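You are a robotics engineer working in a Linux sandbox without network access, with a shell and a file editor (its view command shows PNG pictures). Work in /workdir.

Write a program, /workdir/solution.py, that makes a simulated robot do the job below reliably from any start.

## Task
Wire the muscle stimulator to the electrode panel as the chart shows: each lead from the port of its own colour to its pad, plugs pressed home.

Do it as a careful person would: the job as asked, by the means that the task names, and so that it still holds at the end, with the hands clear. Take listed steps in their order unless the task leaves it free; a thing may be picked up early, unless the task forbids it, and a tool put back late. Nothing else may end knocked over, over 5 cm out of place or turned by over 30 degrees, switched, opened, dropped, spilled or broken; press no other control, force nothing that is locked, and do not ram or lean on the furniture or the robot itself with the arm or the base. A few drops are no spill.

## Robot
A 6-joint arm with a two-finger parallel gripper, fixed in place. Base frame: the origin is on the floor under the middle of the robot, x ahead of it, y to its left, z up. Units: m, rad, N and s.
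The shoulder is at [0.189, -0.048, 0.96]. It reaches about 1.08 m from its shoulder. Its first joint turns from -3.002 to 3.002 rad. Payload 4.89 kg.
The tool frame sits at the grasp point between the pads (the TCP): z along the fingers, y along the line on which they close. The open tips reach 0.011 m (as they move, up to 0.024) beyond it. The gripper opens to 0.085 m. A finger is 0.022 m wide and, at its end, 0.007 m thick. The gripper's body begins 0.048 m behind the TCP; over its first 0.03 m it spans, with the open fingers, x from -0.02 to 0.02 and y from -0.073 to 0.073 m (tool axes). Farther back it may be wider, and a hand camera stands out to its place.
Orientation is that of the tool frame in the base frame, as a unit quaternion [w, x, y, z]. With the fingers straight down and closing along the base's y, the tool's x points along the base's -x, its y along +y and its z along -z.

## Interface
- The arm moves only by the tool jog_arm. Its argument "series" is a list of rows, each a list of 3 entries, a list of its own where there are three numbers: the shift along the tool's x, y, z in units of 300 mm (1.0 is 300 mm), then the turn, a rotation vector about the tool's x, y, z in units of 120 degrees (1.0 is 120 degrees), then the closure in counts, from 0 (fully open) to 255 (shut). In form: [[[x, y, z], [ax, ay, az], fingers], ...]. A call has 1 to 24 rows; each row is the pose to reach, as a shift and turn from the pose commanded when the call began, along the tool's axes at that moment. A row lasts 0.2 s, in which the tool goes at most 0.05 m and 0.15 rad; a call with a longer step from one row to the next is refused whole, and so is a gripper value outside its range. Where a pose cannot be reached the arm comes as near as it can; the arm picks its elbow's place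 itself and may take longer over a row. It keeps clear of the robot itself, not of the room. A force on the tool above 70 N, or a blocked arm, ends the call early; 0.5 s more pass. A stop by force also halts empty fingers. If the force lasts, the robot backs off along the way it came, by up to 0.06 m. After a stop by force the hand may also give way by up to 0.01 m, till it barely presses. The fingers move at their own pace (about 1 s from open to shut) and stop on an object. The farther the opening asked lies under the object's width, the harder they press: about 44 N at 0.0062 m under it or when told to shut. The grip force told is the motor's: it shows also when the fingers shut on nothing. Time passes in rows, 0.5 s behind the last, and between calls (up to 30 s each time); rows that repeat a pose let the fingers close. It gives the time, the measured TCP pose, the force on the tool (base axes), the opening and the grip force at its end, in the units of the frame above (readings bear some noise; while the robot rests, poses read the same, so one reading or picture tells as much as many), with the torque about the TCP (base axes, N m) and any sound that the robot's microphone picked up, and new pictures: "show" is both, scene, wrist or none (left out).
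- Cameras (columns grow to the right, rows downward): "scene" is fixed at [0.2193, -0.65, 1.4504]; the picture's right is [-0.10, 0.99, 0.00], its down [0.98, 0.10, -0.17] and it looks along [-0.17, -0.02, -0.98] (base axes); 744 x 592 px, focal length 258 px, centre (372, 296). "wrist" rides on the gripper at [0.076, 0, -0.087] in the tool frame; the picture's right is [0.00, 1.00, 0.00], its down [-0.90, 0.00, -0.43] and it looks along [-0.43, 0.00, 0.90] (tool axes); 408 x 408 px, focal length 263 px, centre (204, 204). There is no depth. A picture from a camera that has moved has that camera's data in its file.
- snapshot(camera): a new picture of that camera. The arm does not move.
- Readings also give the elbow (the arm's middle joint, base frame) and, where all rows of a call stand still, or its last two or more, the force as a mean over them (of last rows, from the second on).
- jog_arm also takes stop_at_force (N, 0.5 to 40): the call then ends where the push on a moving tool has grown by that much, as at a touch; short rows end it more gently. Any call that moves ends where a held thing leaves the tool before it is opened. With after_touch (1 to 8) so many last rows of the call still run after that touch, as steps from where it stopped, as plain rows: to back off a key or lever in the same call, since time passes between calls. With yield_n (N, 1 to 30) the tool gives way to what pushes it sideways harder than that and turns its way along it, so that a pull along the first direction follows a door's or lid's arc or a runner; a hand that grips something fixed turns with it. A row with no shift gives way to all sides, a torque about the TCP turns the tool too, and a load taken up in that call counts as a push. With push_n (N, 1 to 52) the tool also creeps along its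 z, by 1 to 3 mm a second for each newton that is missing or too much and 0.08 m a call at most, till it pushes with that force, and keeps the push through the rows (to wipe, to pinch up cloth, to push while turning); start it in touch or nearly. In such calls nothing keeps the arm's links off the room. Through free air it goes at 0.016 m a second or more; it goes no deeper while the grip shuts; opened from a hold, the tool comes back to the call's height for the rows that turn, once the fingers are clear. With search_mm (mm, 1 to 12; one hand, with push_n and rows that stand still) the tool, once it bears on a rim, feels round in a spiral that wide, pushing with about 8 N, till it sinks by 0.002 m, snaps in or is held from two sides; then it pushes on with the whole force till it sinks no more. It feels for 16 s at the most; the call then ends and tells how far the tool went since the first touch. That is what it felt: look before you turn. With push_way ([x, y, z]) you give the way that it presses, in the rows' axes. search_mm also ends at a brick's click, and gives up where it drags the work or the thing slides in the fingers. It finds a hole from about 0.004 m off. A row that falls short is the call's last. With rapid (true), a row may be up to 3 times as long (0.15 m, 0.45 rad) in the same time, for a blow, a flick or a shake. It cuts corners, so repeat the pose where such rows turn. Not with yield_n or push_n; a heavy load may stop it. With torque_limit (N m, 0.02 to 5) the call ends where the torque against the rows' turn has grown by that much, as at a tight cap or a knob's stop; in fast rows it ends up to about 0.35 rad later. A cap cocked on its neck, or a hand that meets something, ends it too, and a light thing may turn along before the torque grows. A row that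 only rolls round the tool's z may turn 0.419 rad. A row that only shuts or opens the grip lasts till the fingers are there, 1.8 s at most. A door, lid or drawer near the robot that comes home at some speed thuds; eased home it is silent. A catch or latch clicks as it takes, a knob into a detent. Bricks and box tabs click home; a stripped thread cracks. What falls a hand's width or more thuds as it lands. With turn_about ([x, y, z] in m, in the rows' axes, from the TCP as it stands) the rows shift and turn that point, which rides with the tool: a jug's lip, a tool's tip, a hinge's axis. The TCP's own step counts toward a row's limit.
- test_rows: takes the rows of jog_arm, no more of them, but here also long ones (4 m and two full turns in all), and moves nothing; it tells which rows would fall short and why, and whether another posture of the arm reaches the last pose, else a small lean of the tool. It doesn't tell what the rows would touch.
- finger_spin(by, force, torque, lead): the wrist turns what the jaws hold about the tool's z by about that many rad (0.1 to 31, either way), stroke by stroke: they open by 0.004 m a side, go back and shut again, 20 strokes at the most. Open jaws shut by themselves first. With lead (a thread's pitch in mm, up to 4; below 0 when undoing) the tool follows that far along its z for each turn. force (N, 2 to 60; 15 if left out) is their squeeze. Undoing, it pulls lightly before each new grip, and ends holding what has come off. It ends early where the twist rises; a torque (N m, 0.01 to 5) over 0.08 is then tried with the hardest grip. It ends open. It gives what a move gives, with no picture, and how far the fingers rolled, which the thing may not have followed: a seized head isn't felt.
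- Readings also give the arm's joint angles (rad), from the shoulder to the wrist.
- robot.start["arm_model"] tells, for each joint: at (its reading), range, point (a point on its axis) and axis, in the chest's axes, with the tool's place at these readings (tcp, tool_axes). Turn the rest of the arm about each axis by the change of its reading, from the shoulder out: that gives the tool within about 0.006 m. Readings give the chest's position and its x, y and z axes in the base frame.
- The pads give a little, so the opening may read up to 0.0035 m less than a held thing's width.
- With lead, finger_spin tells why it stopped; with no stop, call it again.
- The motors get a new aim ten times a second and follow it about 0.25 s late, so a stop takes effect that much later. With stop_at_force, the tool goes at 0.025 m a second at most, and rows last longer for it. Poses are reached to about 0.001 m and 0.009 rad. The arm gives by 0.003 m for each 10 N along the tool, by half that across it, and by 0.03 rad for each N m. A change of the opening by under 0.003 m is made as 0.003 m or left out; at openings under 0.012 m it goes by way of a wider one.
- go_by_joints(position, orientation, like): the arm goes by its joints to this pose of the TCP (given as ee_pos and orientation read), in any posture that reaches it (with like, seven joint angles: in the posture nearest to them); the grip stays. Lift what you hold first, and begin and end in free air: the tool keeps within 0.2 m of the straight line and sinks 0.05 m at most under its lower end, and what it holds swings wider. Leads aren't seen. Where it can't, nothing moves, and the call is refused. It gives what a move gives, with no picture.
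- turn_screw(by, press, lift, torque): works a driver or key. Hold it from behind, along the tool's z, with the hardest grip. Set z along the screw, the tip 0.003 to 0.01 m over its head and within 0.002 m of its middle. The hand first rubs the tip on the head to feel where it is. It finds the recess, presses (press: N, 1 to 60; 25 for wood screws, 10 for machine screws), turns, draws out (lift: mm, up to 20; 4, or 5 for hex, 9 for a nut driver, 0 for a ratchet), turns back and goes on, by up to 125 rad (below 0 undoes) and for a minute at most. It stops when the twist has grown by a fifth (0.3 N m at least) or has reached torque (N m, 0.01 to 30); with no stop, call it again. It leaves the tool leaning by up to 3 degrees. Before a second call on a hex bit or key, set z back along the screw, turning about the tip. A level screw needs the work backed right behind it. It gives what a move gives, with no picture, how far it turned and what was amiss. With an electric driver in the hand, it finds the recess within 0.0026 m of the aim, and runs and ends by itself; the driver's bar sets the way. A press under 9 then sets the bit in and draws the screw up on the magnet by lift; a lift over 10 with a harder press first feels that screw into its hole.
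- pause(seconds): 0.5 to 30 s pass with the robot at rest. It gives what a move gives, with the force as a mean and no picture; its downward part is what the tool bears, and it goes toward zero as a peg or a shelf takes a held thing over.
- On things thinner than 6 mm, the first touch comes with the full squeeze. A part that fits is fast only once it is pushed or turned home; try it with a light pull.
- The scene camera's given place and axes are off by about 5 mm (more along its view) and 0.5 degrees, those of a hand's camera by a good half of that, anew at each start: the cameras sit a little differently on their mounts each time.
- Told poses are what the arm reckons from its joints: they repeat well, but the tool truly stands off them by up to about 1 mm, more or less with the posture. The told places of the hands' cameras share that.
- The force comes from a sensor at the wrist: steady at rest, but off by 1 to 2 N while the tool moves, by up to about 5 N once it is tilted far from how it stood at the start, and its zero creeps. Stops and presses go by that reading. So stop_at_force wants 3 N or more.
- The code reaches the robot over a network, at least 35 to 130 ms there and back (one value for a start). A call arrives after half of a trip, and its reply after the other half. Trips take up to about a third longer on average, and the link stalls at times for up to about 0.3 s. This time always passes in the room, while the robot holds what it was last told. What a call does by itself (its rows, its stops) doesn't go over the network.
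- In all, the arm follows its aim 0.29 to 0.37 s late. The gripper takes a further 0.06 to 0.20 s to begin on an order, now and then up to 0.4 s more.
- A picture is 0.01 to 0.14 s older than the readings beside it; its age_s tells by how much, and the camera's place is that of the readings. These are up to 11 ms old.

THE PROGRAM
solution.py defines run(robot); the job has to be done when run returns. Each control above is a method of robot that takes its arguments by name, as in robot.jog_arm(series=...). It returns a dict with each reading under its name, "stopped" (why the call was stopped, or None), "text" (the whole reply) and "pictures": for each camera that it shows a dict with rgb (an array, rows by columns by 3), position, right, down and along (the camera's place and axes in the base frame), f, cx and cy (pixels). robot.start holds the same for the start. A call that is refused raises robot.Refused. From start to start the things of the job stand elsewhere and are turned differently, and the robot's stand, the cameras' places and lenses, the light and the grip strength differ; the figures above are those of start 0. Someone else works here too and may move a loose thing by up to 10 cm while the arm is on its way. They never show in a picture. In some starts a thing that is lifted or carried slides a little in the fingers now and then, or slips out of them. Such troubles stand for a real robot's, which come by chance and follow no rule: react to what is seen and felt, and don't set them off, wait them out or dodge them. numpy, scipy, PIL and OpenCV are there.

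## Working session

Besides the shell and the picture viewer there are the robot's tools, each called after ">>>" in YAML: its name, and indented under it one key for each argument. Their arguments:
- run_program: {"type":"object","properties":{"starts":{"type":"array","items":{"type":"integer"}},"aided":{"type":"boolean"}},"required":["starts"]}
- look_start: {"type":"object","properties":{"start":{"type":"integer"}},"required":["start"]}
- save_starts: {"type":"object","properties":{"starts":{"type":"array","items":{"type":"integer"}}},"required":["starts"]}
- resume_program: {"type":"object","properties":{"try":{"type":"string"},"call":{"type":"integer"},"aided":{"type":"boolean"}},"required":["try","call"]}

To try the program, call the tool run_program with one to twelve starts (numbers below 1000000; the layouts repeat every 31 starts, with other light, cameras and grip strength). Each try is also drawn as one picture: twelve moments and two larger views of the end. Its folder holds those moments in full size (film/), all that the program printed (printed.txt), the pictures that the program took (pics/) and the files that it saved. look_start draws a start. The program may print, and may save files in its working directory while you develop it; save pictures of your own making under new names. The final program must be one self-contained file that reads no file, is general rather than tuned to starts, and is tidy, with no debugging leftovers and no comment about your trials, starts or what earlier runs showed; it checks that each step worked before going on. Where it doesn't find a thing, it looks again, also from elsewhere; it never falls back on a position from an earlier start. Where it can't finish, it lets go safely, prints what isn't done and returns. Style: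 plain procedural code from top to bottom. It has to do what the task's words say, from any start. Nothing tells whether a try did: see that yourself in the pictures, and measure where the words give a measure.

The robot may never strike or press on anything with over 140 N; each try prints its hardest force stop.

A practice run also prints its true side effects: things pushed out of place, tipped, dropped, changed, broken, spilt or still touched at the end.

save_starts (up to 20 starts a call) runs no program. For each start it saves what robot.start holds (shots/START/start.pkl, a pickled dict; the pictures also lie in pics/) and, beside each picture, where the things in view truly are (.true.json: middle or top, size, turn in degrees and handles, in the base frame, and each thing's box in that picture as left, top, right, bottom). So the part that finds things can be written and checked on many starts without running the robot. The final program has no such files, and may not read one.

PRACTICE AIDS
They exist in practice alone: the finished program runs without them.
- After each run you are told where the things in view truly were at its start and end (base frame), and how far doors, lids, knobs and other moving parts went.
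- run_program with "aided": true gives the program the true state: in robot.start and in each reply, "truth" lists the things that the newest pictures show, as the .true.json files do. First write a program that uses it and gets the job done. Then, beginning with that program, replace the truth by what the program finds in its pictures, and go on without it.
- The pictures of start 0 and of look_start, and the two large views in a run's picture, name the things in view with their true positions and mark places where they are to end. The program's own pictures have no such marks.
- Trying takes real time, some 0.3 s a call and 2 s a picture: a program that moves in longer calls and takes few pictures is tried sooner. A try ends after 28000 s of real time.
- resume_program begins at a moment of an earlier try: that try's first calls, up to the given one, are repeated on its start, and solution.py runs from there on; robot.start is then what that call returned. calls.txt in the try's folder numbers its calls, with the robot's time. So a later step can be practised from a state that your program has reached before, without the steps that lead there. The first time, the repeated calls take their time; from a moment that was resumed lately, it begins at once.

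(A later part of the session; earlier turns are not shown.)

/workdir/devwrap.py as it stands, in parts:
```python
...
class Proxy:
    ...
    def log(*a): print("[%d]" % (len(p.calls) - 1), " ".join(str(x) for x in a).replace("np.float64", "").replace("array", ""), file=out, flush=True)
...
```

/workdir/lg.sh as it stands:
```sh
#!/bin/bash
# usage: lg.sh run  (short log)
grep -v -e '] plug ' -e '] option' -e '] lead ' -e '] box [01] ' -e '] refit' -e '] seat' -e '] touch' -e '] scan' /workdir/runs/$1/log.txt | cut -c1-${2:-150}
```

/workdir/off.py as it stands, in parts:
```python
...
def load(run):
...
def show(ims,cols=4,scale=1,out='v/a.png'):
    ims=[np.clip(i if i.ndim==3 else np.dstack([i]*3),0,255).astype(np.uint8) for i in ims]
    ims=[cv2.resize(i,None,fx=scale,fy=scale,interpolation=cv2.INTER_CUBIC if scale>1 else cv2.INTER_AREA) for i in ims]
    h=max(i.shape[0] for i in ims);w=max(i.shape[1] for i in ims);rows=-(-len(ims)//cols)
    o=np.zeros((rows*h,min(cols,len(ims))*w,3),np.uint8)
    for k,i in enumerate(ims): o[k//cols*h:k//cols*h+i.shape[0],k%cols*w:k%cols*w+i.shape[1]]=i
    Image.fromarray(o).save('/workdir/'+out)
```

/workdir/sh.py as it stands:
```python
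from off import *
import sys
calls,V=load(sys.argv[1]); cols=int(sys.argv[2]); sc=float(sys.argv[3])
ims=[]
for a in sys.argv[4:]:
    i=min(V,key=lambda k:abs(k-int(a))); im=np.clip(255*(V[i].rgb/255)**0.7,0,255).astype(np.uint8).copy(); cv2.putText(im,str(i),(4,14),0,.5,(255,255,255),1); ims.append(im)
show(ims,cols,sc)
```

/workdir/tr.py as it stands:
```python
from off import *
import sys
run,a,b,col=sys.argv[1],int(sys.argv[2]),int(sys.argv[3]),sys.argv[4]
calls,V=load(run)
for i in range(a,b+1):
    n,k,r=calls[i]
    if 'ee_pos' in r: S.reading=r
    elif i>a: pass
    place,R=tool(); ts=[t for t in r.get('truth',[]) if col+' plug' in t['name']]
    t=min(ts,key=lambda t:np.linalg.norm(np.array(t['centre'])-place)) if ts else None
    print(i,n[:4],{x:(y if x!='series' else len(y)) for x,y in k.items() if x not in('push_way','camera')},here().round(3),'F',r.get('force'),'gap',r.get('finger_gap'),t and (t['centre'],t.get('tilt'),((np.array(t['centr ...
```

>>> run_program:
  starts: [0,3,4,6,7,8,9,11]
  aided: true

```text
start 0: the program ran to its end; ended at 2101 s after 1307 calls; force stops 0; side effects: none; picture: runs/018_start0/film.png
truly, at the start (base frame, m): blue lead middle [0.328, -0.389, 0.743]; blue plug middle [0.359, -0.169, 0.747], turned -127.0 degrees; blue plug middle [0.275, -0.608, 0.747], turned -154.0 degrees; yellow lead middle [0.349, -0.573, 0.743]; yellow plug middle [0.282, -0.351, 0.747], turned -90.0 degrees; yellow plug middle [0.403, -0.798, 0.747], turned -19.0 degrees; green lead middle [0.318, -0.471, 0.745]; green plug middle [0.31, -0.241, 0.747], turned -51.0 degrees; green plug middle [0.341, -0.701, 0.747], turned -57.0 degrees; orange lead middle [0.394, -0.477, 0.743]; orange plug middle [0.393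, -0.245, 0.747], turned -108.0 degrees; orange plug middle [0.395, -0.708, 0.747], turned -93.0 degrees; red lead middle [0.435, -0.485, 0.743]; red plug middle [0.435, -0.253, 0.747], turned -98.0 degrees; red plug middle [0.435, -0.717, 0.747], turned -106.0 degrees
truly, at the end (base frame, m): blue lead middle [0.544, -0.536, 0.851]; blue plug middle [0.531, -0.357, 0.799], turned 1.0 degrees; blue plug middle [0.499, -0.702, 0.786], turned 169.0 degrees; yellow lead middle [0.562, -0.422, 0.809]; yellow plug middle [0.529, -0.313, 0.799], turned 97.0 degrees; yellow plug middle [0.581, -0.548, 0.786], turned 178.0 degrees; green lead middle [0.365, -0.682, 0.747]; green plug middle [0.367, -0.508, 0.748], turned -59.0 degrees; green plug middle [0.374, -0.726, 0.747], turned -76.0 degrees; orange lead middle [0.595, -0.552, 0.822]; orange plug middle [0.533, -0.401, 0.799], turned -3.0 degrees; orange plug middle [0.56, -0.71, 0.786], turned 178.0 degrees; red lead middle [0.52, -0.535, 0.771]; red plug middle [0.413, -0.364, 0.748], turned -150.0 degrees; red plug middle [0.56, -0.665, 0.779], turned -94.0 degrees; muscle stimulator middle [0.537, -0.313, 0.762], turned -88.0 degrees
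truly, parts that move: green mailer left inner wall turns from 90 (shut) to 0 (open) degrees: 0 at the start, 0 to 0 on the way, 0 at the end
not done: the lead from port 1 to pad D
not done: the lead from port 2 to pad C

start 3: the program ran to its end; ended at 669 s after 422 calls; force stops 0; side effects: none; picture: runs/018_start3/film.png
truly, at the start (base frame, m): blue lead middle [0.569, -0.296, 0.743]; blue plug middle [0.8, -0.298, 0.747], turned -158.0 degrees; blue plug middle [0.337, -0.293, 0.747], turned 158.0 degrees; yellow lead middle [0.587, -0.404, 0.743]; yellow plug middle [0.819, -0.407, 0.747], turned 159.0 degrees; yellow plug middle [0.355, -0.4, 0.747], turned 177.0 degrees; green lead middle [0.708, -0.342, 0.743]; green plug middle [0.94, -0.347, 0.747], turned -151.0 degrees; green plug middle [0.477, -0.338, 0.747], turned 166.0 degrees; orange lead middle [0.64, -0.361, 0.743]; orange plug middle [0.872, -0.368, 0.747], turned 158.0 degrees; orange plug middle [0.408, -0.354, 0.747], turned 176.0 degrees; red lead middle [0.65, -0.425, 0.743]; red plug middle [0.882, -0.425, 0.747], turned 175.0 degrees; red plug middle [0.418, -0.425, 0.747], turned 166.0 degrees; green mailer left inner wall middle [0.264, -0.391, 0.741], turned to 0.0 degrees (shut 90.0, open 0.0)
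truly, at the end (base frame, m): blue lead middle [0.58, -0.552, 0.857]; blue plug middle [0.75, -0.508, 0.799], turned -85.0 degrees; blue plug middle [0.43, -0.525, 0.786], turned 7.0 degrees; yellow lead middle [0.701, -0.611, 0.856]; yellow plug middle [0.794, -0.503, 0.799], turned -85.0 degrees; yellow plug middle [0.595, -0.587, 0.786], turned 106.0 degrees; green lead middle [0.725, -0.517, 0.823]; green plug middle [0.594, -0.525, 0.786], turned 95.0 degrees; orange lead middle [0.574, -0.606, 0.844]; orange plug middle [0.706, -0.513, 0.799], turned -85.0 degrees; orange plug middle [0.431, -0.587, 0.786], turned 96.0 degrees; red lead middle [0.674, -0.564, 0.856]; red plug middle [0.838, -0.498, 0.799], turned -85.0 degrees; red plug middle [0.512, -0.556, 0.786], turned 83.0 degrees; back electrode panel middle [0.517, -0.556, 0.756], turned -180.0 degrees; green mailer left inner wall middle [0.264, -0.391, 0.741], turned to 0.0 degrees (shut 90.0, open 0.0)
truly, parts that move: green mailer left inner wall turns from 90 (shut) to 0 (open) degrees: 0 at the start, 0 to 0 on the way, 0 at the end; green mailer right lid wing turns from 90 (shut) to 0 (open) degrees: 0 at the start, 0 to 0 on the way, 0 at the end

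start 4: the program ran to its end; ended at 101 s after 34 calls; force stops 0; side effects: none; picture: runs/018_start4/film.png
truly, at the start (base frame, m): blue lead middle [0.552, -0.38, 0.743]; blue plug middle [0.784, -0.37, 0.747], turned -156.0 degrees; blue plug middle [0.321, -0.39, 0.747], turned 161.0 degrees; yellow lead middle [0.621, -0.441, 0.743]; yellow plug middle [0.853, -0.456, 0.747], turned 177.0 degrees; yellow plug middle [0.39, -0.428, 0.747], turned 178.0 degrees; green lead middle [0.549, -0.458, 0.743]; green plug middle [0.781, -0.46, 0.747], turned -164.0 degrees; green plug middle [0.317, -0.458, 0.747], turned 158.0 degrees; orange lead middle [0.55, -0.49, 0.743]; orange plug middle [0.782, -0.49, 0.747], turned 164.0 degrees; orange plug middle [0.318, -0.49, 0.747], turned -179.0 degrees; red lead middle [0.55, -0.525, 0.743]; red plug middle [0.782, -0.525, 0.747], turned 175.0 degrees; red plug middle [0.318, -0.525, 0.747], turned 166.0 degrees
truly, at the end (base frame, m): blue lead middle [0.552, -0.38, 0.743]; blue plug middle [0.784, -0.37, 0.747], turned -156.0 degrees; blue plug middle [0.321, -0.39, 0.747], turned 161.0 degrees; yellow lead middle [0.621, -0.441, 0.743]; yellow plug middle [0.853, -0.456, 0.747], turned 177.0 degrees; yellow plug middle [0.39, -0.428, 0.747], turned 178.0 degrees; green lead middle [0.549, -0.458, 0.743]; green plug middle [0.781, -0.46, 0.747], turned -164.0 degrees; green plug middle [0.317, -0.458, 0.747], turned 158.0 degrees; orange lead middle [0.55, -0.49, 0.743]; orange plug middle [0.782, -0.49, 0.747], turned 164.0 degrees; orange plug middle [0.318, -0.49, 0.747], turned -179.0 degrees; red lead middle [0.55, -0.525, 0.743]; red plug middle [0.782, -0.525, 0.747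], turned 175.0 degrees; red plug middle [0.318, -0.525, 0.747], turned 166.0 degrees
truly, parts that move: green mailer back wall turns from 90 (shut) to 0 (open) degrees: -0 at the start, -0 to -0 on the way, -0 at the end; green mailer left inner wall turns from 90 (shut) to 0 (open) degrees: 0 at the start, 0 to 0 on the way, 0 at the end
stopped: the stimulator and the panel were not found
not done: no lead is wired

start 6: the program ran to its end; ended at 2919 s after 1839 calls; force stops 1, the hardest at 78 N; side effects: none; picture: runs/018_start6/film.png
truly, at the start (base frame, m): blue lead middle [0.663, -0.422, 0.743]; blue plug middle [0.893, -0.449, 0.747], turned -161.0 degrees; blue plug middle [0.433, -0.393, 0.747], turned 173.0 degrees; yellow lead middle [0.528, -0.403, 0.743]; yellow plug middle [0.76, -0.399, 0.747], turned 147.0 degrees; yellow plug middle [0.297, -0.407, 0.747], turned 172.0 degrees; green lead middle [0.574, -0.443, 0.744]; green plug middle [0.804, -0.414, 0.747], turned -119.0 degrees; green plug middle [0.343, -0.457, 0.747], turned -3.0 degrees; orange lead middle [0.564, -0.479, 0.743]; orange plug middle [0.796, -0.47, 0.747], turned 162.0 degrees; orange plug middle [0.332, -0.489, 0.747], turned -180.0 degrees; red lead middle [0.499, -0.523, 0.743]; red plug middle [0.73, -0.528, 0.747], turned 171.0 degrees; red plug middle [0.267, -0.518, 0.747], turned 163.0 degrees; green mailer left back ear middle [0.085, -0.578, 0.741], turned to 0.0 degrees (shut 90.0, open 0.0)
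truly, at the end (base frame, m): blue lead middle [0.701, -0.342, 0.746]; blue plug middle [0.644, -0.339, 0.747], turned -120.0 degrees; blue plug middle [0.646, -0.371, 0.75], turned 156.0 degrees; yellow lead middle [0.626, -0.534, 0.791]; yellow plug middle [0.563, -0.575, 0.789], turned -174.0 degrees; green lead middle [0.644, -0.382, 0.731]; green plug middle [0.679, -0.317, 0.559], turned 148.0 degrees; green plug middle [0.627, -0.454, 0.757], turned -134.0 degrees; orange lead middle [0.632, -0.479, 0.769]; orange plug middle [0.758, -0.513, 0.758], turned -173.0 degrees; orange plug middle [0.475, -0.461, 0.747], turned 104.0 degrees; red lead middle [0.663, -0.526, 0.78]; red plug middle [0.632, -0.495, 0.748], turned 176.0 degrees; red plug middle [0.714, -0.496, 0.753], turned 156.0 degrees; back electrode panel middle [0.49, -0.536, 0.758], turned 174.0 degrees; muscle stimulator middle [0.742, -0.573, 0.762], turned 151.0 degrees
truly, parts that move: green mailer left back ear turns from 90 (shut) to 0 (open) degrees: 0 at the start, 0 to 0 on the way, 0 at the end; green mailer back wall turns from 90 (shut) to 0 (open) degrees: -0 at the start, -0 to -0 on the way, -0 at the end; green mailer left inner wall turns from 90 (shut) to 0 (open) degrees: 0 at the start, 0 to 0 on the way, 0 at the end; green mailer left lid wing turns from 90 (shut) to 0 (open) degrees: 0 at the start, 0 to 0 on the way, 0 at the end
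not done: the lead from port 1 to pad D
not done: the lead from port 2 to pad C
not done: the lead from port 4 to pad E
not done: the lead from port 5 to pad B

start 7: the program ran to its end; ended at 642 s after 398 calls; force stops 0; side effects: none; picture: runs/018_start7/film.png
truly, at the start (base frame, m): blue lead middle [0.677, -0.338, 0.743]; blue plug middle [0.908, -0.361, 0.747], turned 157.0 degrees; blue plug middle [0.447, -0.316, 0.747], turned -175.0 degrees; yellow lead middle [0.583, -0.343, 0.743]; yellow plug middle [0.812, -0.38, 0.747], turned 74.0 degrees; yellow plug middle [0.353, -0.318, 0.747], turned 170.0 degrees; green lead middle [0.6, -0.405, 0.743]; green plug middle [0.832, -0.405, 0.747], turned -150.0 degrees; green plug middle [0.368, -0.405, 0.747], turned 172.0 degrees; orange lead middle [0.617, -0.437, 0.743]; orange plug middle [0.849, -0.439, 0.747], turned 160.0 degrees; orange plug middle [0.385, -0.435, 0.747], turned 178.0 degrees; red lead middle [0.613, -0.478, 0.743]; red plug middle [0.845, -0.475, 0.747], turned 172.0 degrees; red plug middle [0.381, -0.48, 0.747], turned 164.0 degrees; green mailer left inner wall middle [0.214, -0.441, 0.741], turned to 0.0 degrees (shut 90.0, open 0.0)
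truly, at the end (base frame, m): blue lead middle [0.518, -0.625, 0.855]; blue plug middle [0.692, -0.616, 0.799], turned -76.0 degrees; blue plug middle [0.361, -0.564, 0.786], turned 93.0 degrees; yellow lead middle [0.612, -0.597, 0.81]; yellow plug middle [0.736, -0.611, 0.8], turned -88.0 degrees; yellow plug middle [0.532, -0.603, 0.786], turned 92.0 degrees; green lead middle [0.659, -0.618, 0.853]; green plug middle [0.823, -0.601, 0.799], turned -88.0 degrees; green plug middle [0.523, -0.541, 0.786], turned 92.0 degrees; orange lead middle [0.502, -0.679, 0.853]; orange plug middle [0.648, -0.621, 0.799], turned -88.0 degrees; orange plug middle [0.37, -0.626, 0.786], turned 93.0 degrees; red lead middle [0.604, -0.632, 0.853]; red plug middle [0.779, -0.606, 0.799], turned -88.0 degrees; red plug middle [0.446, -0.583, 0.786], turned 82.0 degrees; back electrode panel middle [0.452, -0.583, 0.756], turned -172.0 degrees
truly, parts that move: green mailer left inner wall turns from 90 (shut) to 0 (open) degrees: 0 at the start, 0 to 0 on the way, 0 at the end

start 8: the program ran to its end; ended at 596 s after 385 calls; force stops 0; side effects: none; picture: runs/018_start8/film.png
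truly, at the start (base frame, m): blue lead middle [0.679, -0.326, 0.743]; blue plug middle [0.911, -0.316, 0.747], turned -155.0 degrees; blue plug middle [0.448, -0.336, 0.747], turned 161.0 degrees; yellow lead middle [0.575, -0.289, 0.743]; yellow plug middle [0.806, -0.304, 0.747], turned 156.0 degrees; yellow plug middle [0.344, -0.273, 0.747], turned 174.0 degrees; green lead middle [0.583, -0.358, 0.743]; green plug middle [0.815, -0.358, 0.747], turned -150.0 degrees; green plug middle [0.351, -0.358, 0.747], turned 167.0 degrees; orange lead middle [0.658, -0.376, 0.743]; orange plug middle [0.89, -0.381, 0.747], turned 159.0 degrees; orange plug middle [0.427, -0.371, 0.747], turned 177.0 degrees; red lead middle [0.673, -0.437, 0.743]; red plug middle [0.904, -0.464, 0.747], turned 165.0 degrees; red plug middle [0.443, -0.409, 0.747], turned 157.0 degrees; green mailer left inner wall middle [0.214, -0.391, 0.741], turned to 0.0 degrees (shut 90.0, open 0.0)
truly, at the end (base frame, m): blue lead middle [0.525, -0.569, 0.856]; blue plug middle [0.69, -0.532, 0.799], turned -82.0 degrees; blue plug middle [0.367, -0.526, 0.786], turned 97.0 degrees; yellow lead middle [0.609, -0.523, 0.801]; yellow plug middle [0.733, -0.525, 0.799], turned -83.0 degrees; yellow plug middle [0.539, -0.559, 0.786], turned 96.0 degrees; green lead middle [0.654, -0.53, 0.843]; green plug middle [0.82, -0.511, 0.799], turned -83.0 degrees; green plug middle [0.529, -0.498, 0.786], turned 97.0 degrees; orange lead middle [0.52, -0.622, 0.845]; orange plug middle [0.647, -0.539, 0.8], turned -83.0 degrees; orange plug middle [0.378, -0.587, 0.787], turned 97.0 degrees; red lead middle [0.608, -0.554, 0.834]; red plug middle [0.776, -0.518, 0.799], turned -83.0 degrees; red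 plug middle [0.453, -0.542, 0.786], turned 86.0 degrees; back electrode panel middle [0.458, -0.541, 0.756], turned -170.0 degrees
truly, parts that move: green mailer left inner wall turns from 90 (shut) to 0 (open) degrees: 0 at the start, 0 to 0 on the way, 0 at the end; green mailer left lid wing turns from 90 (shut) to 0 (open) degrees: 0 at the start, 0 to 0 on the way, 0 at the end

start 9: the program ran to its end; ended at 789 s after 518 calls; force stops 0; side effects: none; picture: runs/018_start9/film.png
truly, at the start (base frame, m): blue lead middle [0.567, -0.355, 0.743]; blue plug middle [0.799, -0.363, 0.747], turned -160.0 degrees; blue plug middle [0.336, -0.347, 0.747], turned 157.0 degrees; yellow lead middle [0.43, -0.376, 0.743]; yellow plug middle [0.662, -0.379, 0.747], turned 159.0 degrees; yellow plug middle [0.199, -0.372, 0.747], turned 177.0 degrees; green lead middle [0.594, -0.437, 0.743]; green plug middle [0.822, -0.41, 0.747], turned -145.0 degrees; green plug middle [0.367, -0.455, 0.747], turned -118.0 degrees; orange lead middle [0.51, -0.452, 0.744]; orange plug middle [0.735, -0.432, 0.747], turned 121.0 degrees; orange plug middle [0.28, -0.445, 0.747], turned -143.0 degrees; red lead middle [0.5, -0.475, 0.743]; red plug middle [0.732, -0.475, 0.747], turned 149.0 degrees; red plug middle [0.268, -0.475, 0.747], turned 157.0 degrees; muscle stimulator middle [0.639, -0.555, 0.762], turned -175.0 degrees
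truly, at the end (base frame, m): blue lead middle [0.43, -0.591, 0.841]; blue plug middle [0.594, -0.551, 0.799], turned -88.0 degrees; blue plug middle [0.28, -0.537, 0.786], turned 91.0 degrees; yellow lead middle [0.506, -0.592, 0.806]; yellow plug middle [0.638, -0.547, 0.799], turned -89.0 degrees; yellow plug middle [0.439, -0.613, 0.789], turned 92.0 degrees; green lead middle [0.569, -0.552, 0.84]; green plug middle [0.726, -0.54, 0.799], turned -89.0 degrees; green plug middle [0.443, -0.55, 0.786], turned 92.0 degrees; orange lead middle [0.446, -0.566, 0.83]; orange plug middle [0.275, -0.599, 0.786], turned -31.0 degrees; orange plug middle [0.55, -0.555, 0.799], turned 92.0 degrees; red lead middle [0.533, -0.592, 0.84]; red plug middle [0.682, -0.544, 0.799], turned -8.0 degrees; red plug middle [0.359, -0.574, 0.786], turned 91.0 degrees; back electrode panel middle [0.364, -0.575, 0.756], turned 175.0 degrees
truly, parts that move: green mailer left inner wall turns from 90 (shut) to 0 (open) degrees: 0 at the start, 0 to 0 on the way, 0 at the end; green mailer left outer wall turns from 90 (shut) to 0 (open) degrees: -0 at the start, -0 to -0 on the way, -0 at the end

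start 11: the program ran to its end; ended at 2164 s after 1334 calls; force stops 0; side effects: none; picture: runs/018_start11/film.png
truly, at the start (base frame, m): blue lead middle [0.576, -0.27, 0.743]; blue plug middle [0.808, -0.262, 0.747], turned -156.0 degrees; blue plug middle [0.344, -0.277, 0.747], turned 160.0 degrees; yellow lead middle [0.544, -0.316, 0.743]; yellow plug middle [0.776, -0.321, 0.747], turned 159.0 degrees; yellow plug middle [0.312, -0.31, 0.747], turned 177.0 degrees; green lead middle [0.552, -0.352, 0.743]; green plug middle [0.784, -0.357, 0.747], turned -152.0 degrees; green plug middle [0.321, -0.348, 0.747], turned 167.0 degrees; orange lead middle [0.468, -0.406, 0.744]; orange plug middle [0.691, -0.377, 0.747], turned -120.0 degrees; orange plug middle [0.245, -0.453, 0.747], turned -131.0 degrees; red lead middle [0.583, -0.42, 0.743]; red plug middle [0.815, -0.42, 0.747], turned 178.0 degrees; red plug middle [0.352, -0.418, 0.747], turned 131.0 degrees
truly, at the end (base frame, m): blue lead middle [0.471, -0.561, 0.829]; blue plug middle [0.634, -0.54, 0.8], turned -92.0 degrees; blue plug middle [0.333, -0.486, 0.786], turned 79.0 degrees; yellow lead middle [0.603, -0.512, 0.8]; yellow plug middle [0.676, -0.553, 0.799], turned -99.0 degrees; yellow plug middle [0.496, -0.549, 0.786], turned 80.0 degrees; green lead middle [0.625, -0.505, 0.804]; green plug middle [0.76, -0.58, 0.799], turned -101.0 degrees; green plug middle [0.497, -0.487, 0.787], turned 78.0 degrees; orange lead middle [0.65, -0.447, 0.749]; orange plug middle [0.822, -0.378, 0.748], turned -164.0 degrees; orange plug middle [0.427, -0.416, 0.747], turned -117.0 degrees; red lead middle [0.627, -0.47, 0.791]; red plug middle [0.718, -0.567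, 0.8], turned 168.0 degrees; red plug middle [0.593, -0.363, 0.748], turned -27.0 degrees; muscle stimulator middle [0.674, -0.561, 0.762], turned 162.0 degrees
truly, parts that move: green mailer left front ear turns from 90 (shut) to 0 (open) degrees: -0 at the start, -0 to -0 on the way, -0 at the end; green mailer left inner wall turns from 90 (shut) to 0 (open) degrees: 0 at the start, 0 to 0 on the way, 0 at the end
not done: the lead from port 2 to pad C
not done: the lead from port 5 to pad B
```

```bash
cd /workdir && python3 res.py 018
```

```text
018_start0 [1307] real time 2533 cpu 126 | grip ['43.5'] | run-ups ['0.005'] | extra probes 83 | home -6.8..0.9
     148:FAILED 162:shift 256:FAILED 274:FAILED 292:FAILED 297:shift 322:PULLED 324:AFRESH 331:MOVED 387:FAILED 502:shift 511:shift 579:FAILED 675:FAILED 731:FAILED 753:FAILED 758:shift 783:PULLED 787:AFRESH 794:MOVED 825:sideways 832:FAILED 854:FAILED 911:FAILED 975:FAILED 990:shift 1012:shift 1019:GONE 1043:FAILED 1065:FAILED 1088:FAILED 1110:FAILED 1132:FAILED 1155:FAILED 1165:shift 1165:pinch  1186:shift 1186:pinch  1307:NO CHOICE [1307] PRINT not done: the lead from port 1 to pad D [1307] PRINT not done: the lead from port 2 to pad C 1307:FILLED 6
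     [(1065, 'stopped in row 3: the held thing left the tool; the commanded pose is '), (1132, 'stopped in row 3: the held thing left the tool; the commanded pose is '), (1155, 'stopped in row 3: the held thing left the tool; the commanded pose is '), (323, 'heard: pop'), (784, 'heard: pop')]
018_start3 [422] real time 1066 cpu 47 | grip ['28.9'] | run-ups [] | extra probes 0 | home 0.0..0.5
     132:shift 132:pinch  242:sideways 261:shift 261:pinch 
018_start4 [34] real time 121 cpu 21 | grip [] | run-ups [] | extra probes 0 
     [32] PRINT stopped: the stimulator and the panel were not found [34] PRINT not done: no lead is wired 34:FILLED 0
018_start6 [1839] real time 4371 cpu 219 | grip ['25.7'] | run-ups [] | extra probes 92 | home -3.7..4.1
     28:shift 36:BLOCKED 46:shift 54:BLOCKED 113:COMB 123:COMB 133:COMB 143:COMB 154:PULLED 156:FAILED 170:shift 187:BLOCKED 188:FAILED 205:BLOCKED 206:FAILED 215:shift 284:FAILED 344:FAILED 376:sideways 379:FAILED 392:shift 434:sideways 437:FAILED 499:COMB 509:COMB 519:COMB 529:COMB 540:PULLED 542:FAILED 549:MOVED 570:MOVED 605:FAILED 613:MOVED 615:MOVED 660:COMB 670:COMB 680:COMB 690:COMB 701:PULLED 703:FAILED 711:MOVED 747:sideways 758:COMB 768:COMB 778:COMB 788:COMB 799:PULLED 801:FAILED 809:MOVED 817:shift 834:MOVED 888:FAILED 895:MOVED 897:MOVED 905:shift 908:MOVED 962:FAILED 970:MOVED 972:MOVED 991:FAILED 1043:COMB 1053:COMB 1063:COMB 1073:COMB 1084:PULLED 1086:FAILED 1155:COMB 1165:COMB 1175:COMB 1187:MOVED 1228:COMB 1246:shift 1255:shift 1264:shift 1273:shift 1282:shift 1291:shift 1300:shift 1309:shift 1309:pinch  1325:shift 1325:pinch  1341:shift 1341:pinch  1405:FAILED 1433:FAILED 1457:FAILED 1467:shift 1503:FAILED 1527:FAILED 1551:FAILED 1561:shift 1561:pinch  1584:shift 1593:shift 1602:shift 1611:shift 1667:FAILED 1680:LOOK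 AGAIN 1694:shift 1714:LOOK AGAIN 1739:FAILED 1748:LOOK AGAIN 1773:FAILED 1782:LOOK AGAIN 1807:FAILED 1816:shift 1825:LOOK AGAIN 1839:NO CHOICE [1839] PRINT not done: the lead from port 1 to pad D [1839] PRINT not done: the lead from port 2 to pad C [1839] PRINT not done: the lead from port 4 to pad E [1839] PRINT not done: the lead from port 5 to pad B 1839:FILLED 2
     [(159, 'stopped in row 1: the force on the tool passed its limit at 78 N (the '), (157, 'heard: pop'), (543, 'heard: pop'), (701, 'heard: pop'), (799, 'heard: pop'), (1084, 'heard: pop'), (1177, 'heard: pop')]
018_start7 [398] real time 939 cpu 41 | grip ['33.1'] | run-ups ['0.005'] | extra probes 1 | home 0.1..0.5
     57:shift 57:pinch 
018_start8 [385] real time 1004 cpu 37 | grip ['31.8'] | run-ups ['0.01', '0.015'] | extra probes 1 | home -0.6..0.1
     76:sideways [383] check (0, 3) 0.007 0.22 False [383] check (0, 4) 0.0085 0.27 False
018_start9 [518] real time 1164 cpu 53 | grip ['26.1'] | run-ups ['0.015', '0.005'] | extra probes 13 | home -0.8..1.6
     179:shift 179:pinch  248:FAILED 296:shift 296:pinch  351:shift 360:shift 360:pinch  [516] check (0, 0) 0.0055 0.22 False [516] check (0, 2) 0.0075 0.24 False
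018_start11 [1334] real time 2860 cpu 177 | grip ['23.0'] | run-ups [] | extra probes 56 | home -8.2..3.6
     73:FAILED 132:sideways 147:shift 204:shift 277:FAILED 290:shift 429:shift 434:shift 434:pinch  448:shift 453:shift 468:PULLED 472:AFRESH 479:MOVED 497:BLOCKED 498:FAILED 507:shift 516:shift 516:pinch  558:sideways 568:FAILED 571:MOVED 579:shift 583:GONE 588:MOVED 632:MOVED 639:FAILED 642:MOVED 649:FAILED 652:MOVED 659:FAILED 662:MOVED 666:shift 673:MOVED 683:PULLED 685:AFRESH 692:MOVED 701:shift 704:GONE 708:MOVED 717:shift 720:GONE 724:MOVED 746:FAILED 749:MOVED 771:FAILED 774:MOVED 831:MOVED 848:FAILED 851:MOVED 858:travel 11 876:sideways 879:FAILED 887:MOVED 891:shift 891:pinch  908:shift 933:PULLED 935:AFRESH 996:FAILED 1024:FAILED 1037:shift 1060:shift 1060:pinch  1129:sideways 1140:COMB 1149:FAILED 1171:FAILED 1180:shift 1180:pinch  1214:FAILED 1313:shift 1313:pinch  1334:NO CHOICE [1334] PRINT not done: the lead from port 2 to pad C [1334] PRINT not done: the lead from port 5 to pad B 1334:FILLED 6
     [(1323, 'stopped in row 2: the held thing left the tool; the commanded pose is '), (469, 'heard: pop'), (683, 'heard: pop'), (933, 'heard: pop')]
```

```bash
cd /workdir && cat runs/018_start4/log.txt | cut -c1-120; python3 - <<'E'
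from off import *
calls,V=load('018_start4'); print(list(V))
for i in list(V)[:3]:
    print(i,[(t['name'],t.get('centre'),t.get('yaw')) for t in V[i].truth if 'stimul' in t['name'] or 'panel' in t['name']])
show([255*(V[i].rgb/255)**0.8 for i in list(V)[:8]],4,0.9)
E
```

```text
[2] scan stimulator 0.43 [ 0.613 -0.619  0.775] 2.62
[2] scan panel 0.46 [ 0.574 -0.62   0.772] 6.14
[4] scan stimulator 0.4 [ 0.401 -0.92   0.835] 8.0
[4] scan panel 0.93 [ 0.413 -0.611  0.772] 3.14
[7] scan stimulator 0.23 [ 0.845 -0.206  0.875] 3.14
[7] scan panel 0.31 [ 0.93  -0.192  0.832] 7.85
[10] scan stimulator 0.26 [-0.379 -0.664  0.785] 1.56
[10] scan panel 0.48 [ 0.252 -0.614  0.762] 3.12
[13] scan stimulator 0.23 [0.883 0.168 0.715] 0.21
[13] scan panel 0.33 [1.056 0.81  0.682] 4.34
[19] scan stimulator 0.21 [0.525 0.731 0.845] 3.77
[19] scan panel 0.24 [0.784 0.769 0.682] 2.16
[21] scan stimulator 0.15 [0.072 0.911 0.865] 4.19
[21] scan panel 0.25 [-0.564  0.707  0.692] 6.24
[27] scan stimulator 0.2 [0.802 0.364 0.875] 3.3
[27] scan panel 0.29 [0.543 0.603 0.862] 5.59
[32] PRINT stopped: the stimulator and the panel were not found
[34] PRINT not done: no lead is wired
[34] FILLED 0
[34] real time 121 cpu 21
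[2, 4, 7, 10, 13, 19, 21, 27]
2 []
4 [('back electrode panel', [0.41, -0.61, 0.756], 180.0)]
7 []
```

View /workdir/v/a.png

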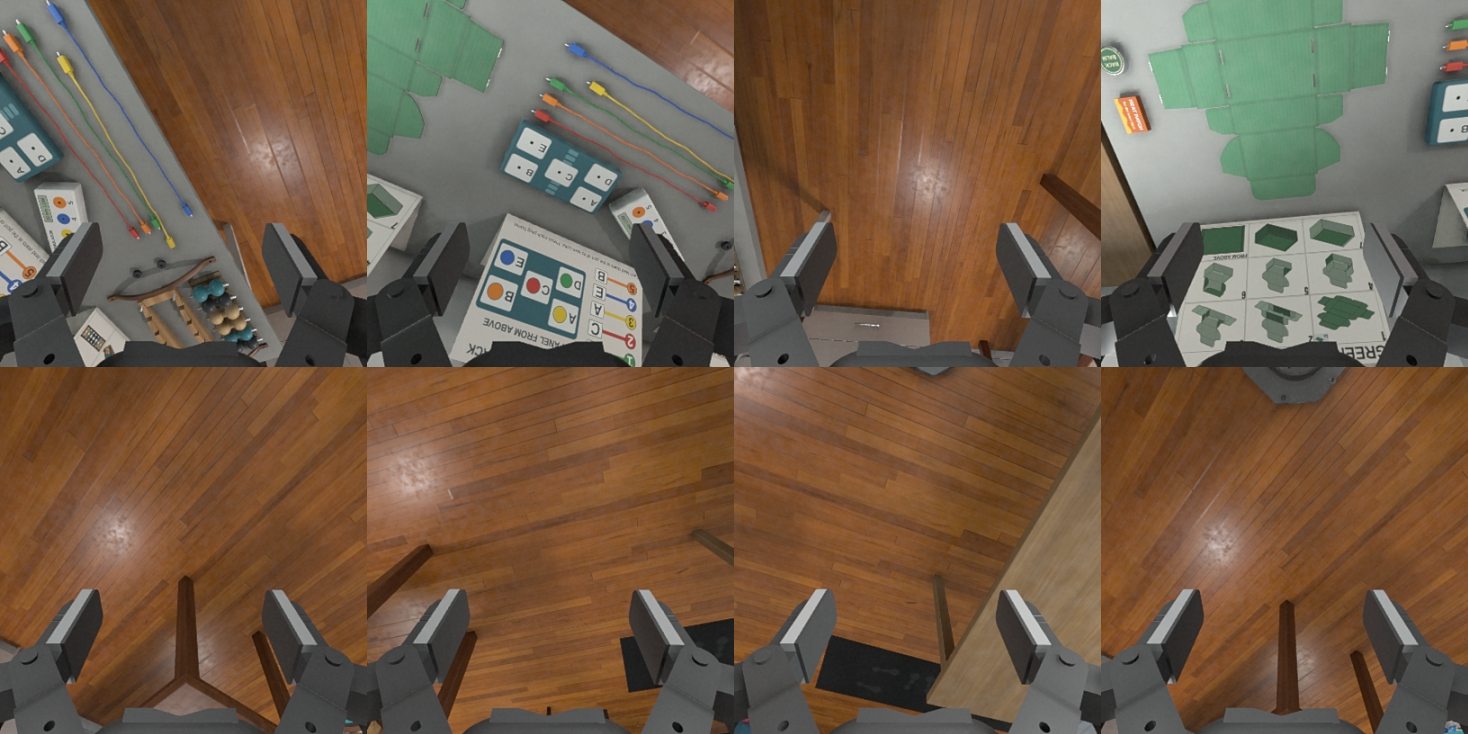

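```bash
cd /workdir && ./lg.sh 018_start0 130 | grep -v -e '] touch' -e '] collar' -e '] loaded' | awk -F'[][]' '$2>85 && $2<335' | head -90
```

```text
[89] home 0.0003 [1.7, 1.7, 3.7] 0.0082
[100] CHOICE 1 (0, 1) (0.785, (0.027), 0.0, 0.0022, (0.0))
[111] gap 0.0136 43.7 [-1.8, -1.4, 0.7]
[112] approach -6.5 turn 0.0 run-up 0.0 2
[115] hover [0.0013 0.0002 0.    ] slide 0.0005 0.12 [-0.0041  0.      0.0249]
[118] probe 0 0 0.0081 [3.9, 2.4, 7.5]
[121] probe 3 0 0.0101 [-0.3, 1.9, 12.2]
[124] probe -3 0 0.0079 [-1.6, 2.5, 7.6]
[127] probe 6 0 0.0101 [-0.8, 3.5, 14.1]
[130] probe -6 0 0.0104 [0.0, 3.3, 12.3]
[133] probe 0 2.5 0.0102 [-1.1, 2.7, 12.6]
[136] probe 0 -2.5 0.0082 [4.1, -1.8, 7.1]
[139] probe 9 0 0.0099 [0.1, 3.3, 12.9]
[142] probe -9 0 0.0098 [-0.2, 2.2, 14.0]
[145] probe 0 0 0.0083 [3.5, 2.3, 7.0]
[148] FAILED
[162] CHOICE 1 (0, 1) None
[162] shift namespace(lean=0.01, gap=(0.027), skew=0.0, lift=0.0022, price=(0.0))
[171] gap 0.016 44.1 [0.2, -0.3, 0.5]
[182] CHOICE 0 (0, 0) (0.785, (0.027), 0.0, 0.0022, (0.0))
[193] gap 0.0136 44.0 [-1.3, -1.2, 1.2]
[194] approach -6.5 turn 0.0 run-up 0.0 2
[197] hover [0.0009 0.0004 0.    ] slide 0.0005 0.13 [-0.0036  0.      0.0252]
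[200] probe 0 0 0.0083 [-2.5, 2.5, 9.2]
[203] probe 3 0 0.0083 [3.2, 2.4, 9.5]
[206] probe -3 0 0.0108 [-0.2, 3.1, 13.4]
[209] probe 6 0 0.0109 [-0.2, 2.4, 12.7]
[212] probe -6 0 0.0107 [-0.7, 2.5, 12.3]
[215] probe 0 2.5 0.0108 [0.1, 2.7, 13.2]
[218] probe 0 -2.5 0.0107 [-0.6, 3.1, 15.3]
[221] probe 9 0 0.0106 [-0.1, 3.4, 12.4]
[224] probe -9 0 0.0106 [0.6, 2.4, 12.9]
[227] probe 0 0 0.0083 [-1.9, 2.4, 9.3]
[228] pushed 0.0017 True [-2.7, 2.4, 15.4] 0.0136
[236] home 0.0009 [-0.8, 2.1, 5.4] 0.0071
[243] CHOICE 0 (1, 3) (0.785, (0.027), 0.0, 0.0052, (1.5))
[254] gap 0.0163 43.7 [1.3, -0.9, -1.6]
[256] FAILED
[261] CHOICE 0 (1, 3) (0.785, (0.027), 0.0, 0.0052, (1.5))
[272] gap 0.0163 43.6 [1.6, -1.7, -1.6]
[274] FAILED
[279] CHOICE 0 (1, 3) (0.785, (0.027), 0.0, 0.0052, (1.5))
[290] gap 0.0163 44.0 [0.6, -1.6, -1.1]
[292] FAILED
[297] CHOICE 0 (1, 3) (0.785, (0.027), 0.0, 0.0052, (1.5))
[297] shift namespace(lean=0.01, gap=(0.027), skew=0.0, lift=0.0052, price=(1.5))
[306] gap 0.015 43.6 [0.5, -0.9, 0.5]
[307] place [ 0.0397  0.0304 -0.      0.      0.    ]
[322] PULLED OUT 0.0136 [1.5, -2.1, -7.5]
[324] AFRESH None 0.0136
[331] BOX MOVED
```

```bash
cd /workdir && python3 sh.py 018_start0 4 1.0 161 168 242 251 287 303 330 335; python3 tr.py 018_start0 318 326 green | cut -c1-200; python3 - <<'E'
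import pickle,numpy as np
for run in ('018_start0','018_start6','018_start11'):
    calls=pickle.load(open(f'/workdir/runs/{run}/calls.pkl','rb')); last={}; print(run); o=[]
    for i,(n,k,r) in enumerate(calls):
        for t in r.get('truth',[]):
            if t['name'] in ('muscle stimulator','back electrode panel'):
                p=np.r_[t['centre'],t['yaw']]
                if t['name'] in last and (np.abs(p[:3]-last[t['name']][1][:3]).max()>0.0025 or abs(p[3]-last[t['name']][1][3])>1.5):
                    o.append('%s %d-%d %s'%(t['name'][:4],last[t['name']][0],i,np.round((p-last[t['name']][1])*[1000,1000,1000,1]).astype(int).tolist()))
                last[t['name']]=(i,p)
    print('; '.join(o[:28]))
E
```

```text
318 jog_ {'series': 10} [ 0.423 -0.267  0.861  3.15  -0.784] F [0.9, 1.0, 3.2] gap 0.0303 ([0.522, -0.266, 0.799], 2, array([-27.,   0., 114.])) [] 
319 jog_ {'series': 5} [ 0.494 -0.265  0.825  3.153 -0.788] F [-0.1, 1.4, 2.6] gap 0.0303 ([0.522, -0.266, 0.799], 2, array([-1., -1., 38.])) [] 
320 jog_ {'series': 2, 'stop_at_force': 8} [ 0.502 -0.266  0.815  3.151 -0.789] F [0.4, 1.4, 1.8] gap 0.0303 ([0.522, -0.266, 0.799], 2, array([-3.,  0., 26.])) [] 
321 jog_ {'series': 1} [ 0.502 -0.266  0.815  3.151 -0.789] F [0.5, 1.3, 1.9] gap 0.0136 ([0.522, -0.267, 0.799], 2, array([-3., -1., 26.])) [] 
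322 jog_ {'series': 3} [ 0.502 -0.267  0.837  3.15  -0.781] F [1.5, -2.1, -7.5] gap 0.0136 ([0.523, -0.267, 0.821], 2, array([-4., -0., 26.])) [] 
323 jog_ {'series': 20} [ 0.417 -0.286  1.19   3.077  0.034] F [0.5, -0.4, 0.3] gap 0.0136 ([0.419, -0.286, 1.163], 48, array([-3.,  0., 27.])) ['heard: pop'] 
324 jog_ {'series': 20} [ 0.378 -0.541  1.188  2.038  0.546] F [-0.5, -1.8, -1.0] gap 0.0136 ([0.373, -0.531, 1.164], 77, array([-3.,  0., 27.])) [] 
325 jog_ {'series': 20} [ 0.358 -0.306  0.787  1.582  0.782] F [-1.5, -0.8, 1.8] gap 0.0136 ([0.358, -0.29, 0.766], 91, array([-3.,  0., 26.])) [] 
326 jog_ {'series': 2, 'stop_at_force': 4} [ 0.359 -0.306  0.769  1.573  0.787] F [-0.8, -1.2, 1.2] gap 0.0136 ([0.359, -0.29, 0.748], 91, array([-4.,  0., 26.])) [] 
018_start0
musc 321-322 [0, 1, 12, 0]; musc 322-323 [-2, 39, -12, -4]; back 782-783 [0, 0, 12, 0]; back 783-786 [-1, 18, -12, -2]
018_start6
musc 153-154 [-2, 1, 13, 0]; musc 154-155 [-4, -1, 13, 0]; musc 155-156 [-9, 19, 14, 352]; musc 156-157 [104, 48, -28, -48]; musc 157-158 [5, 3, 5, 1]; musc 158-159 [-5, -4, -6, -1]; musc 159-160 [-2, -3, 0, 1]; musc 160-161 [-1, -3, -1, 0]; musc 186-187 [-2, -5, 0, 2]; musc 227-228 [-2, -4, -1, 1]; back 539-540 [0, 0, 13, 0]; back 540-541 [4, 2, 14, -1]; back 541-542 [5, 24, 16, 7]; back 542-543 [-28, 58, -39, 27]; back 555-567 [-6, 0, 6, 3]; musc 558-568 [-7, -2, 0, 3]; musc 570-571 [-1, -4, 0, 2]; back 567-612 [98, 2, -6, 321]; back 815-833 [-8, -1, 0, -358]; musc 818-841 [-5, -1, 0, 1]; back 851-852 [-4, 5, -1, 3]; musc 856-857 [2, 3, 1, 3]; musc 858-859 [-1, -3, -1, -1]; musc 861-862 [-2, -4, -2, -1]; musc 867-868 [-1, -3, -1, 0]; back 852-889 [5, 7, 0, 1]; musc 927-928 [3, -4, 0, 1]; back 914-963 [-41, -6, 0, 6]
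018_start11
musc 467-468 [0, 0, 11, 0]; musc 468-469 [-16, 18, 5, 3]; musc 553-554 [-1, -9, 0, -1]; musc 844-845 [1, 8, 0, 1]; musc 871-872 [0, -9, 0, -1]; musc 880-881 [1, 1, 0, 2]; musc 881-882 [-1, -6, -16, 2]; back 829-929 [-1, 0, 0, 360]
```

View /workdir/v/a.png

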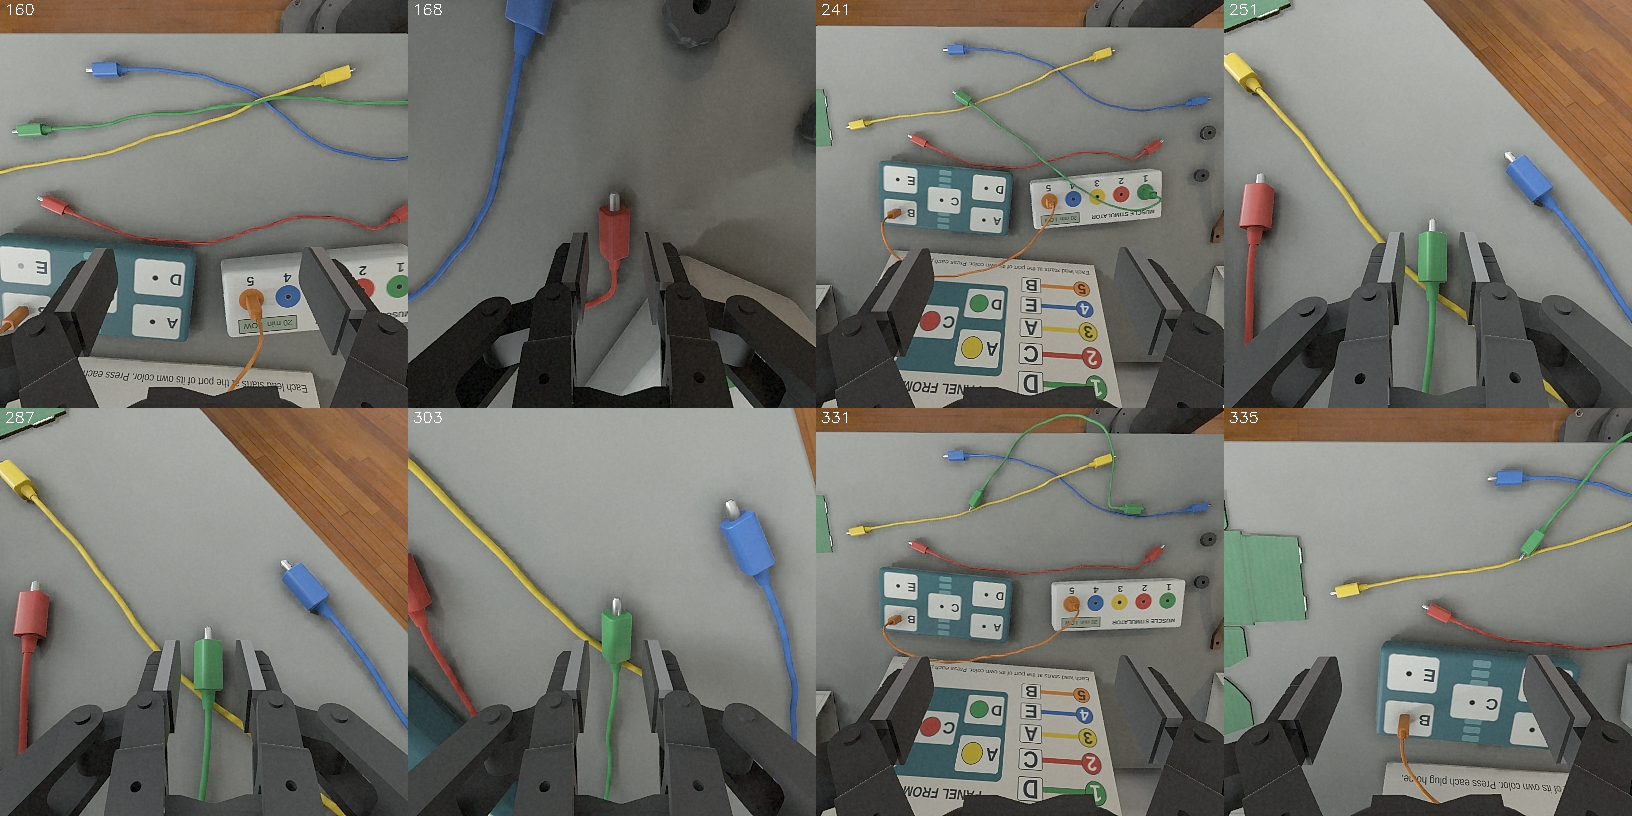

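```bash
cd /workdir && python3 - <<'E'
import glob,pickle,re,numpy as np
names=['green','red','yellow','blue','orange']
for d in sorted(glob.glob('/workdir/runs/018*')):
    calls=pickle.load(open(d+'/calls.pkl','rb')); L=open(d+'/log.txt').read().splitlines(); col=None; out=[]; last=None; lift=None
    for l in L:
        m=re.match(r'\[(\d+)\] CHOICE (\d) \(.*?\) (.*)',l)
        if m: col=int(m.group(2)); lift=m.group(3).split(', ')[3] if ',' in m.group(3) else None
        m=re.search(r'shift name.*lift=([\d.]+)',l)
        if m: lift='s'+m.group(1)
        m=re.match(r'\[(\d+)\] refit \[(.*?)\] (\S+) (\S+) (\S+) (\S+) (\d)',l)
        if m:
            i=int(m.group(1)); c=np.array(m.group(2).split(),float)
            ts=[t for t in calls[i][2].get('truth',[]) if names[col]+' plug' in t['name']]
            if ts:
                t=min(ts,key=lambda t:np.linalg.norm(np.array(t['centre'])-c))
                last=(i,float(m.group(5)),t['centre'][2],t.get('tilt'),t.get('foot_top_z'))
        m=re.match(r'\[(\d+)\] gap (\S+)',l)
        if m and last and (abs(float(m.group(2))-0.0137)>0.0006 or abs(last[1])>0.25): out.append(f'  {last} lift {lift} gap {m.group(2)}')
    print(d.split('/')[-1]); print('\n'.join(out[:14]))
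E
```

```text
018_start0
  (168, -0.21, 0.748, 90, [0.739, 0.757]) lift s0.0022 gap 0.016
  (251, 0.27, 0.748, 90, [0.739, 0.758]) lift 0.0052 gap 0.0163
  (269, 0.25, 0.748, 90, [0.739, 0.758]) lift 0.0052 gap 0.0163
  (287, 0.27, 0.748, 90, [0.739, 0.757]) lift 0.0052 gap 0.0163
  (303, 0.32, 0.748, 90, [0.739, 0.757]) lift s0.0052 gap 0.015
  (517, 0.25, 0.748, 90, [0.739, 0.757]) lift s0.0022 gap 0.016
  (692, -0.23, 0.748, 90, [0.739, 0.757]) lift 0.0052 gap 0.015
  (748, -0.22, 0.748, 90, [0.739, 0.757]) lift 0.0052 gap 0.016
  (764, -0.36, 0.748, 90, [0.739, 0.757]) lift s0.0052 gap 0.015
  (849, 0.94, 0.747, 90, [0.74, 0.754]) lift 0.0022 gap 0.0017
  (997, -0.18, 0.748, 90, [0.739, 0.756]) lift s0.0022 gap 0.0156
  (1038, -0.24, 0.748, 90, [0.739, 0.758]) lift 0.0022 gap 0.0173
  (1061, -0.28, 0.748, 90, [0.739, 0.758]) lift 0.0052 gap 0.0143
  (1083, -0.2, 0.748, 90, [0.739, 0.758]) lift 0.0022 gap 0.0163
018_start11
  (211, 0.06, 0.747, 90, [0.739, 0.755]) lift s0.0022 gap 0.0144
  (237, 0.14, 0.748, 90, [0.739, 0.756]) lift 0.0022 gap 0.0153
  (296, 0.23, 0.748, 90, [0.739, 0.757]) lift s0.0022 gap 0.0155
  (741, -0.22, 0.748, 90, [0.739, 0.758]) lift 0.0022 gap 0.0168
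  (766, -0.22, 0.748, 90, [0.739, 0.758]) lift 0.0022 gap 0.0168
  (843, -0.0, 0.816, 85, [0.807, 0.826]) lift 0.0022 gap 0.0
  (956, -0.22, 0.75, 80, [0.737, 0.764]) lift 0.0052 gap 0.0144
  (1166, 0.25, 0.748, 90, [0.739, 0.758]) lift 0.0022 gap 0.0168
  (1209, -0.1, 0.748, 90, [0.739, 0.757]) lift 0.0052 gap 0.016
018_start3

018_start4

018_start6
  (221, -0.18, 0.773, 42, [0.75, 0.797]) lift s0.0022 gap 0.0144
  (398, 0.06, 0.754, 58, [0.735, 0.773]) lift s0.0022 gap 0.0144
  (725, 0.07, 0.748, 90, [0.739, 0.756]) lift 0.0022 gap 0.0147
  (823, -0.04, 0.748, 86, [0.739, 0.758]) lift s0.0022 gap 0.0144
  (986, 0.13, 0.755, 56, [0.734, 0.775]) lift 0.0052 gap 0.0157
  (1428, 0.23, 0.751, 78, [0.737, 0.765]) lift 0.0022 gap 0.0168
  (1452, 0.22, 0.751, 78, [0.737, 0.765]) lift 0.0022 gap 0.0163
  (1474, 0.3, 0.752, 76, [0.737, 0.767]) lift s0.0022 gap 0.0163
  (1498, 0.19, 0.752, 75, [0.736, 0.767]) lift 0.0022 gap 0.0168
  (1522, 0.18, 0.752, 76, [0.736, 0.767]) lift 0.0022 gap 0.0168
  (1546, 0.18, 0.752, 76, [0.736, 0.767]) lift 0.0022 gap 0.0168
  (1700, 0.39, 0.757, 46, [0.734, 0.781]) lift s0.0052 gap 0.0163
  (1734, -0.43, 0.757, 47, [0.734, 0.78]) lift 0.0052 gap 0.0168
  (1768, 0.42, 0.757, 46, [0.734, 0.781]) lift 0.0052 gap 0.0168
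018_start7

018_start8

018_start9
  (270, 0.29, 0.751, 74, [0.737, 0.766]) lift 0.0052 gap 0.0139
```

```bash
cd /workdir && python3 - <<'E'
from off import *
calls,V=load('018_start0')
ims=[]
for i,(x,y) in ((251,(208,255)),(168,(206,235)),(303,(208,225)),(108,(204,255)),(115,(204,250))):
    i=min(V,key=lambda k:abs(k-i)); ims.append(255*(V[i].rgb[y-50:y+50,x-40:x+40]/255)**0.7)
show(ims,5,3.6)
E
```

```text
(no output)
```

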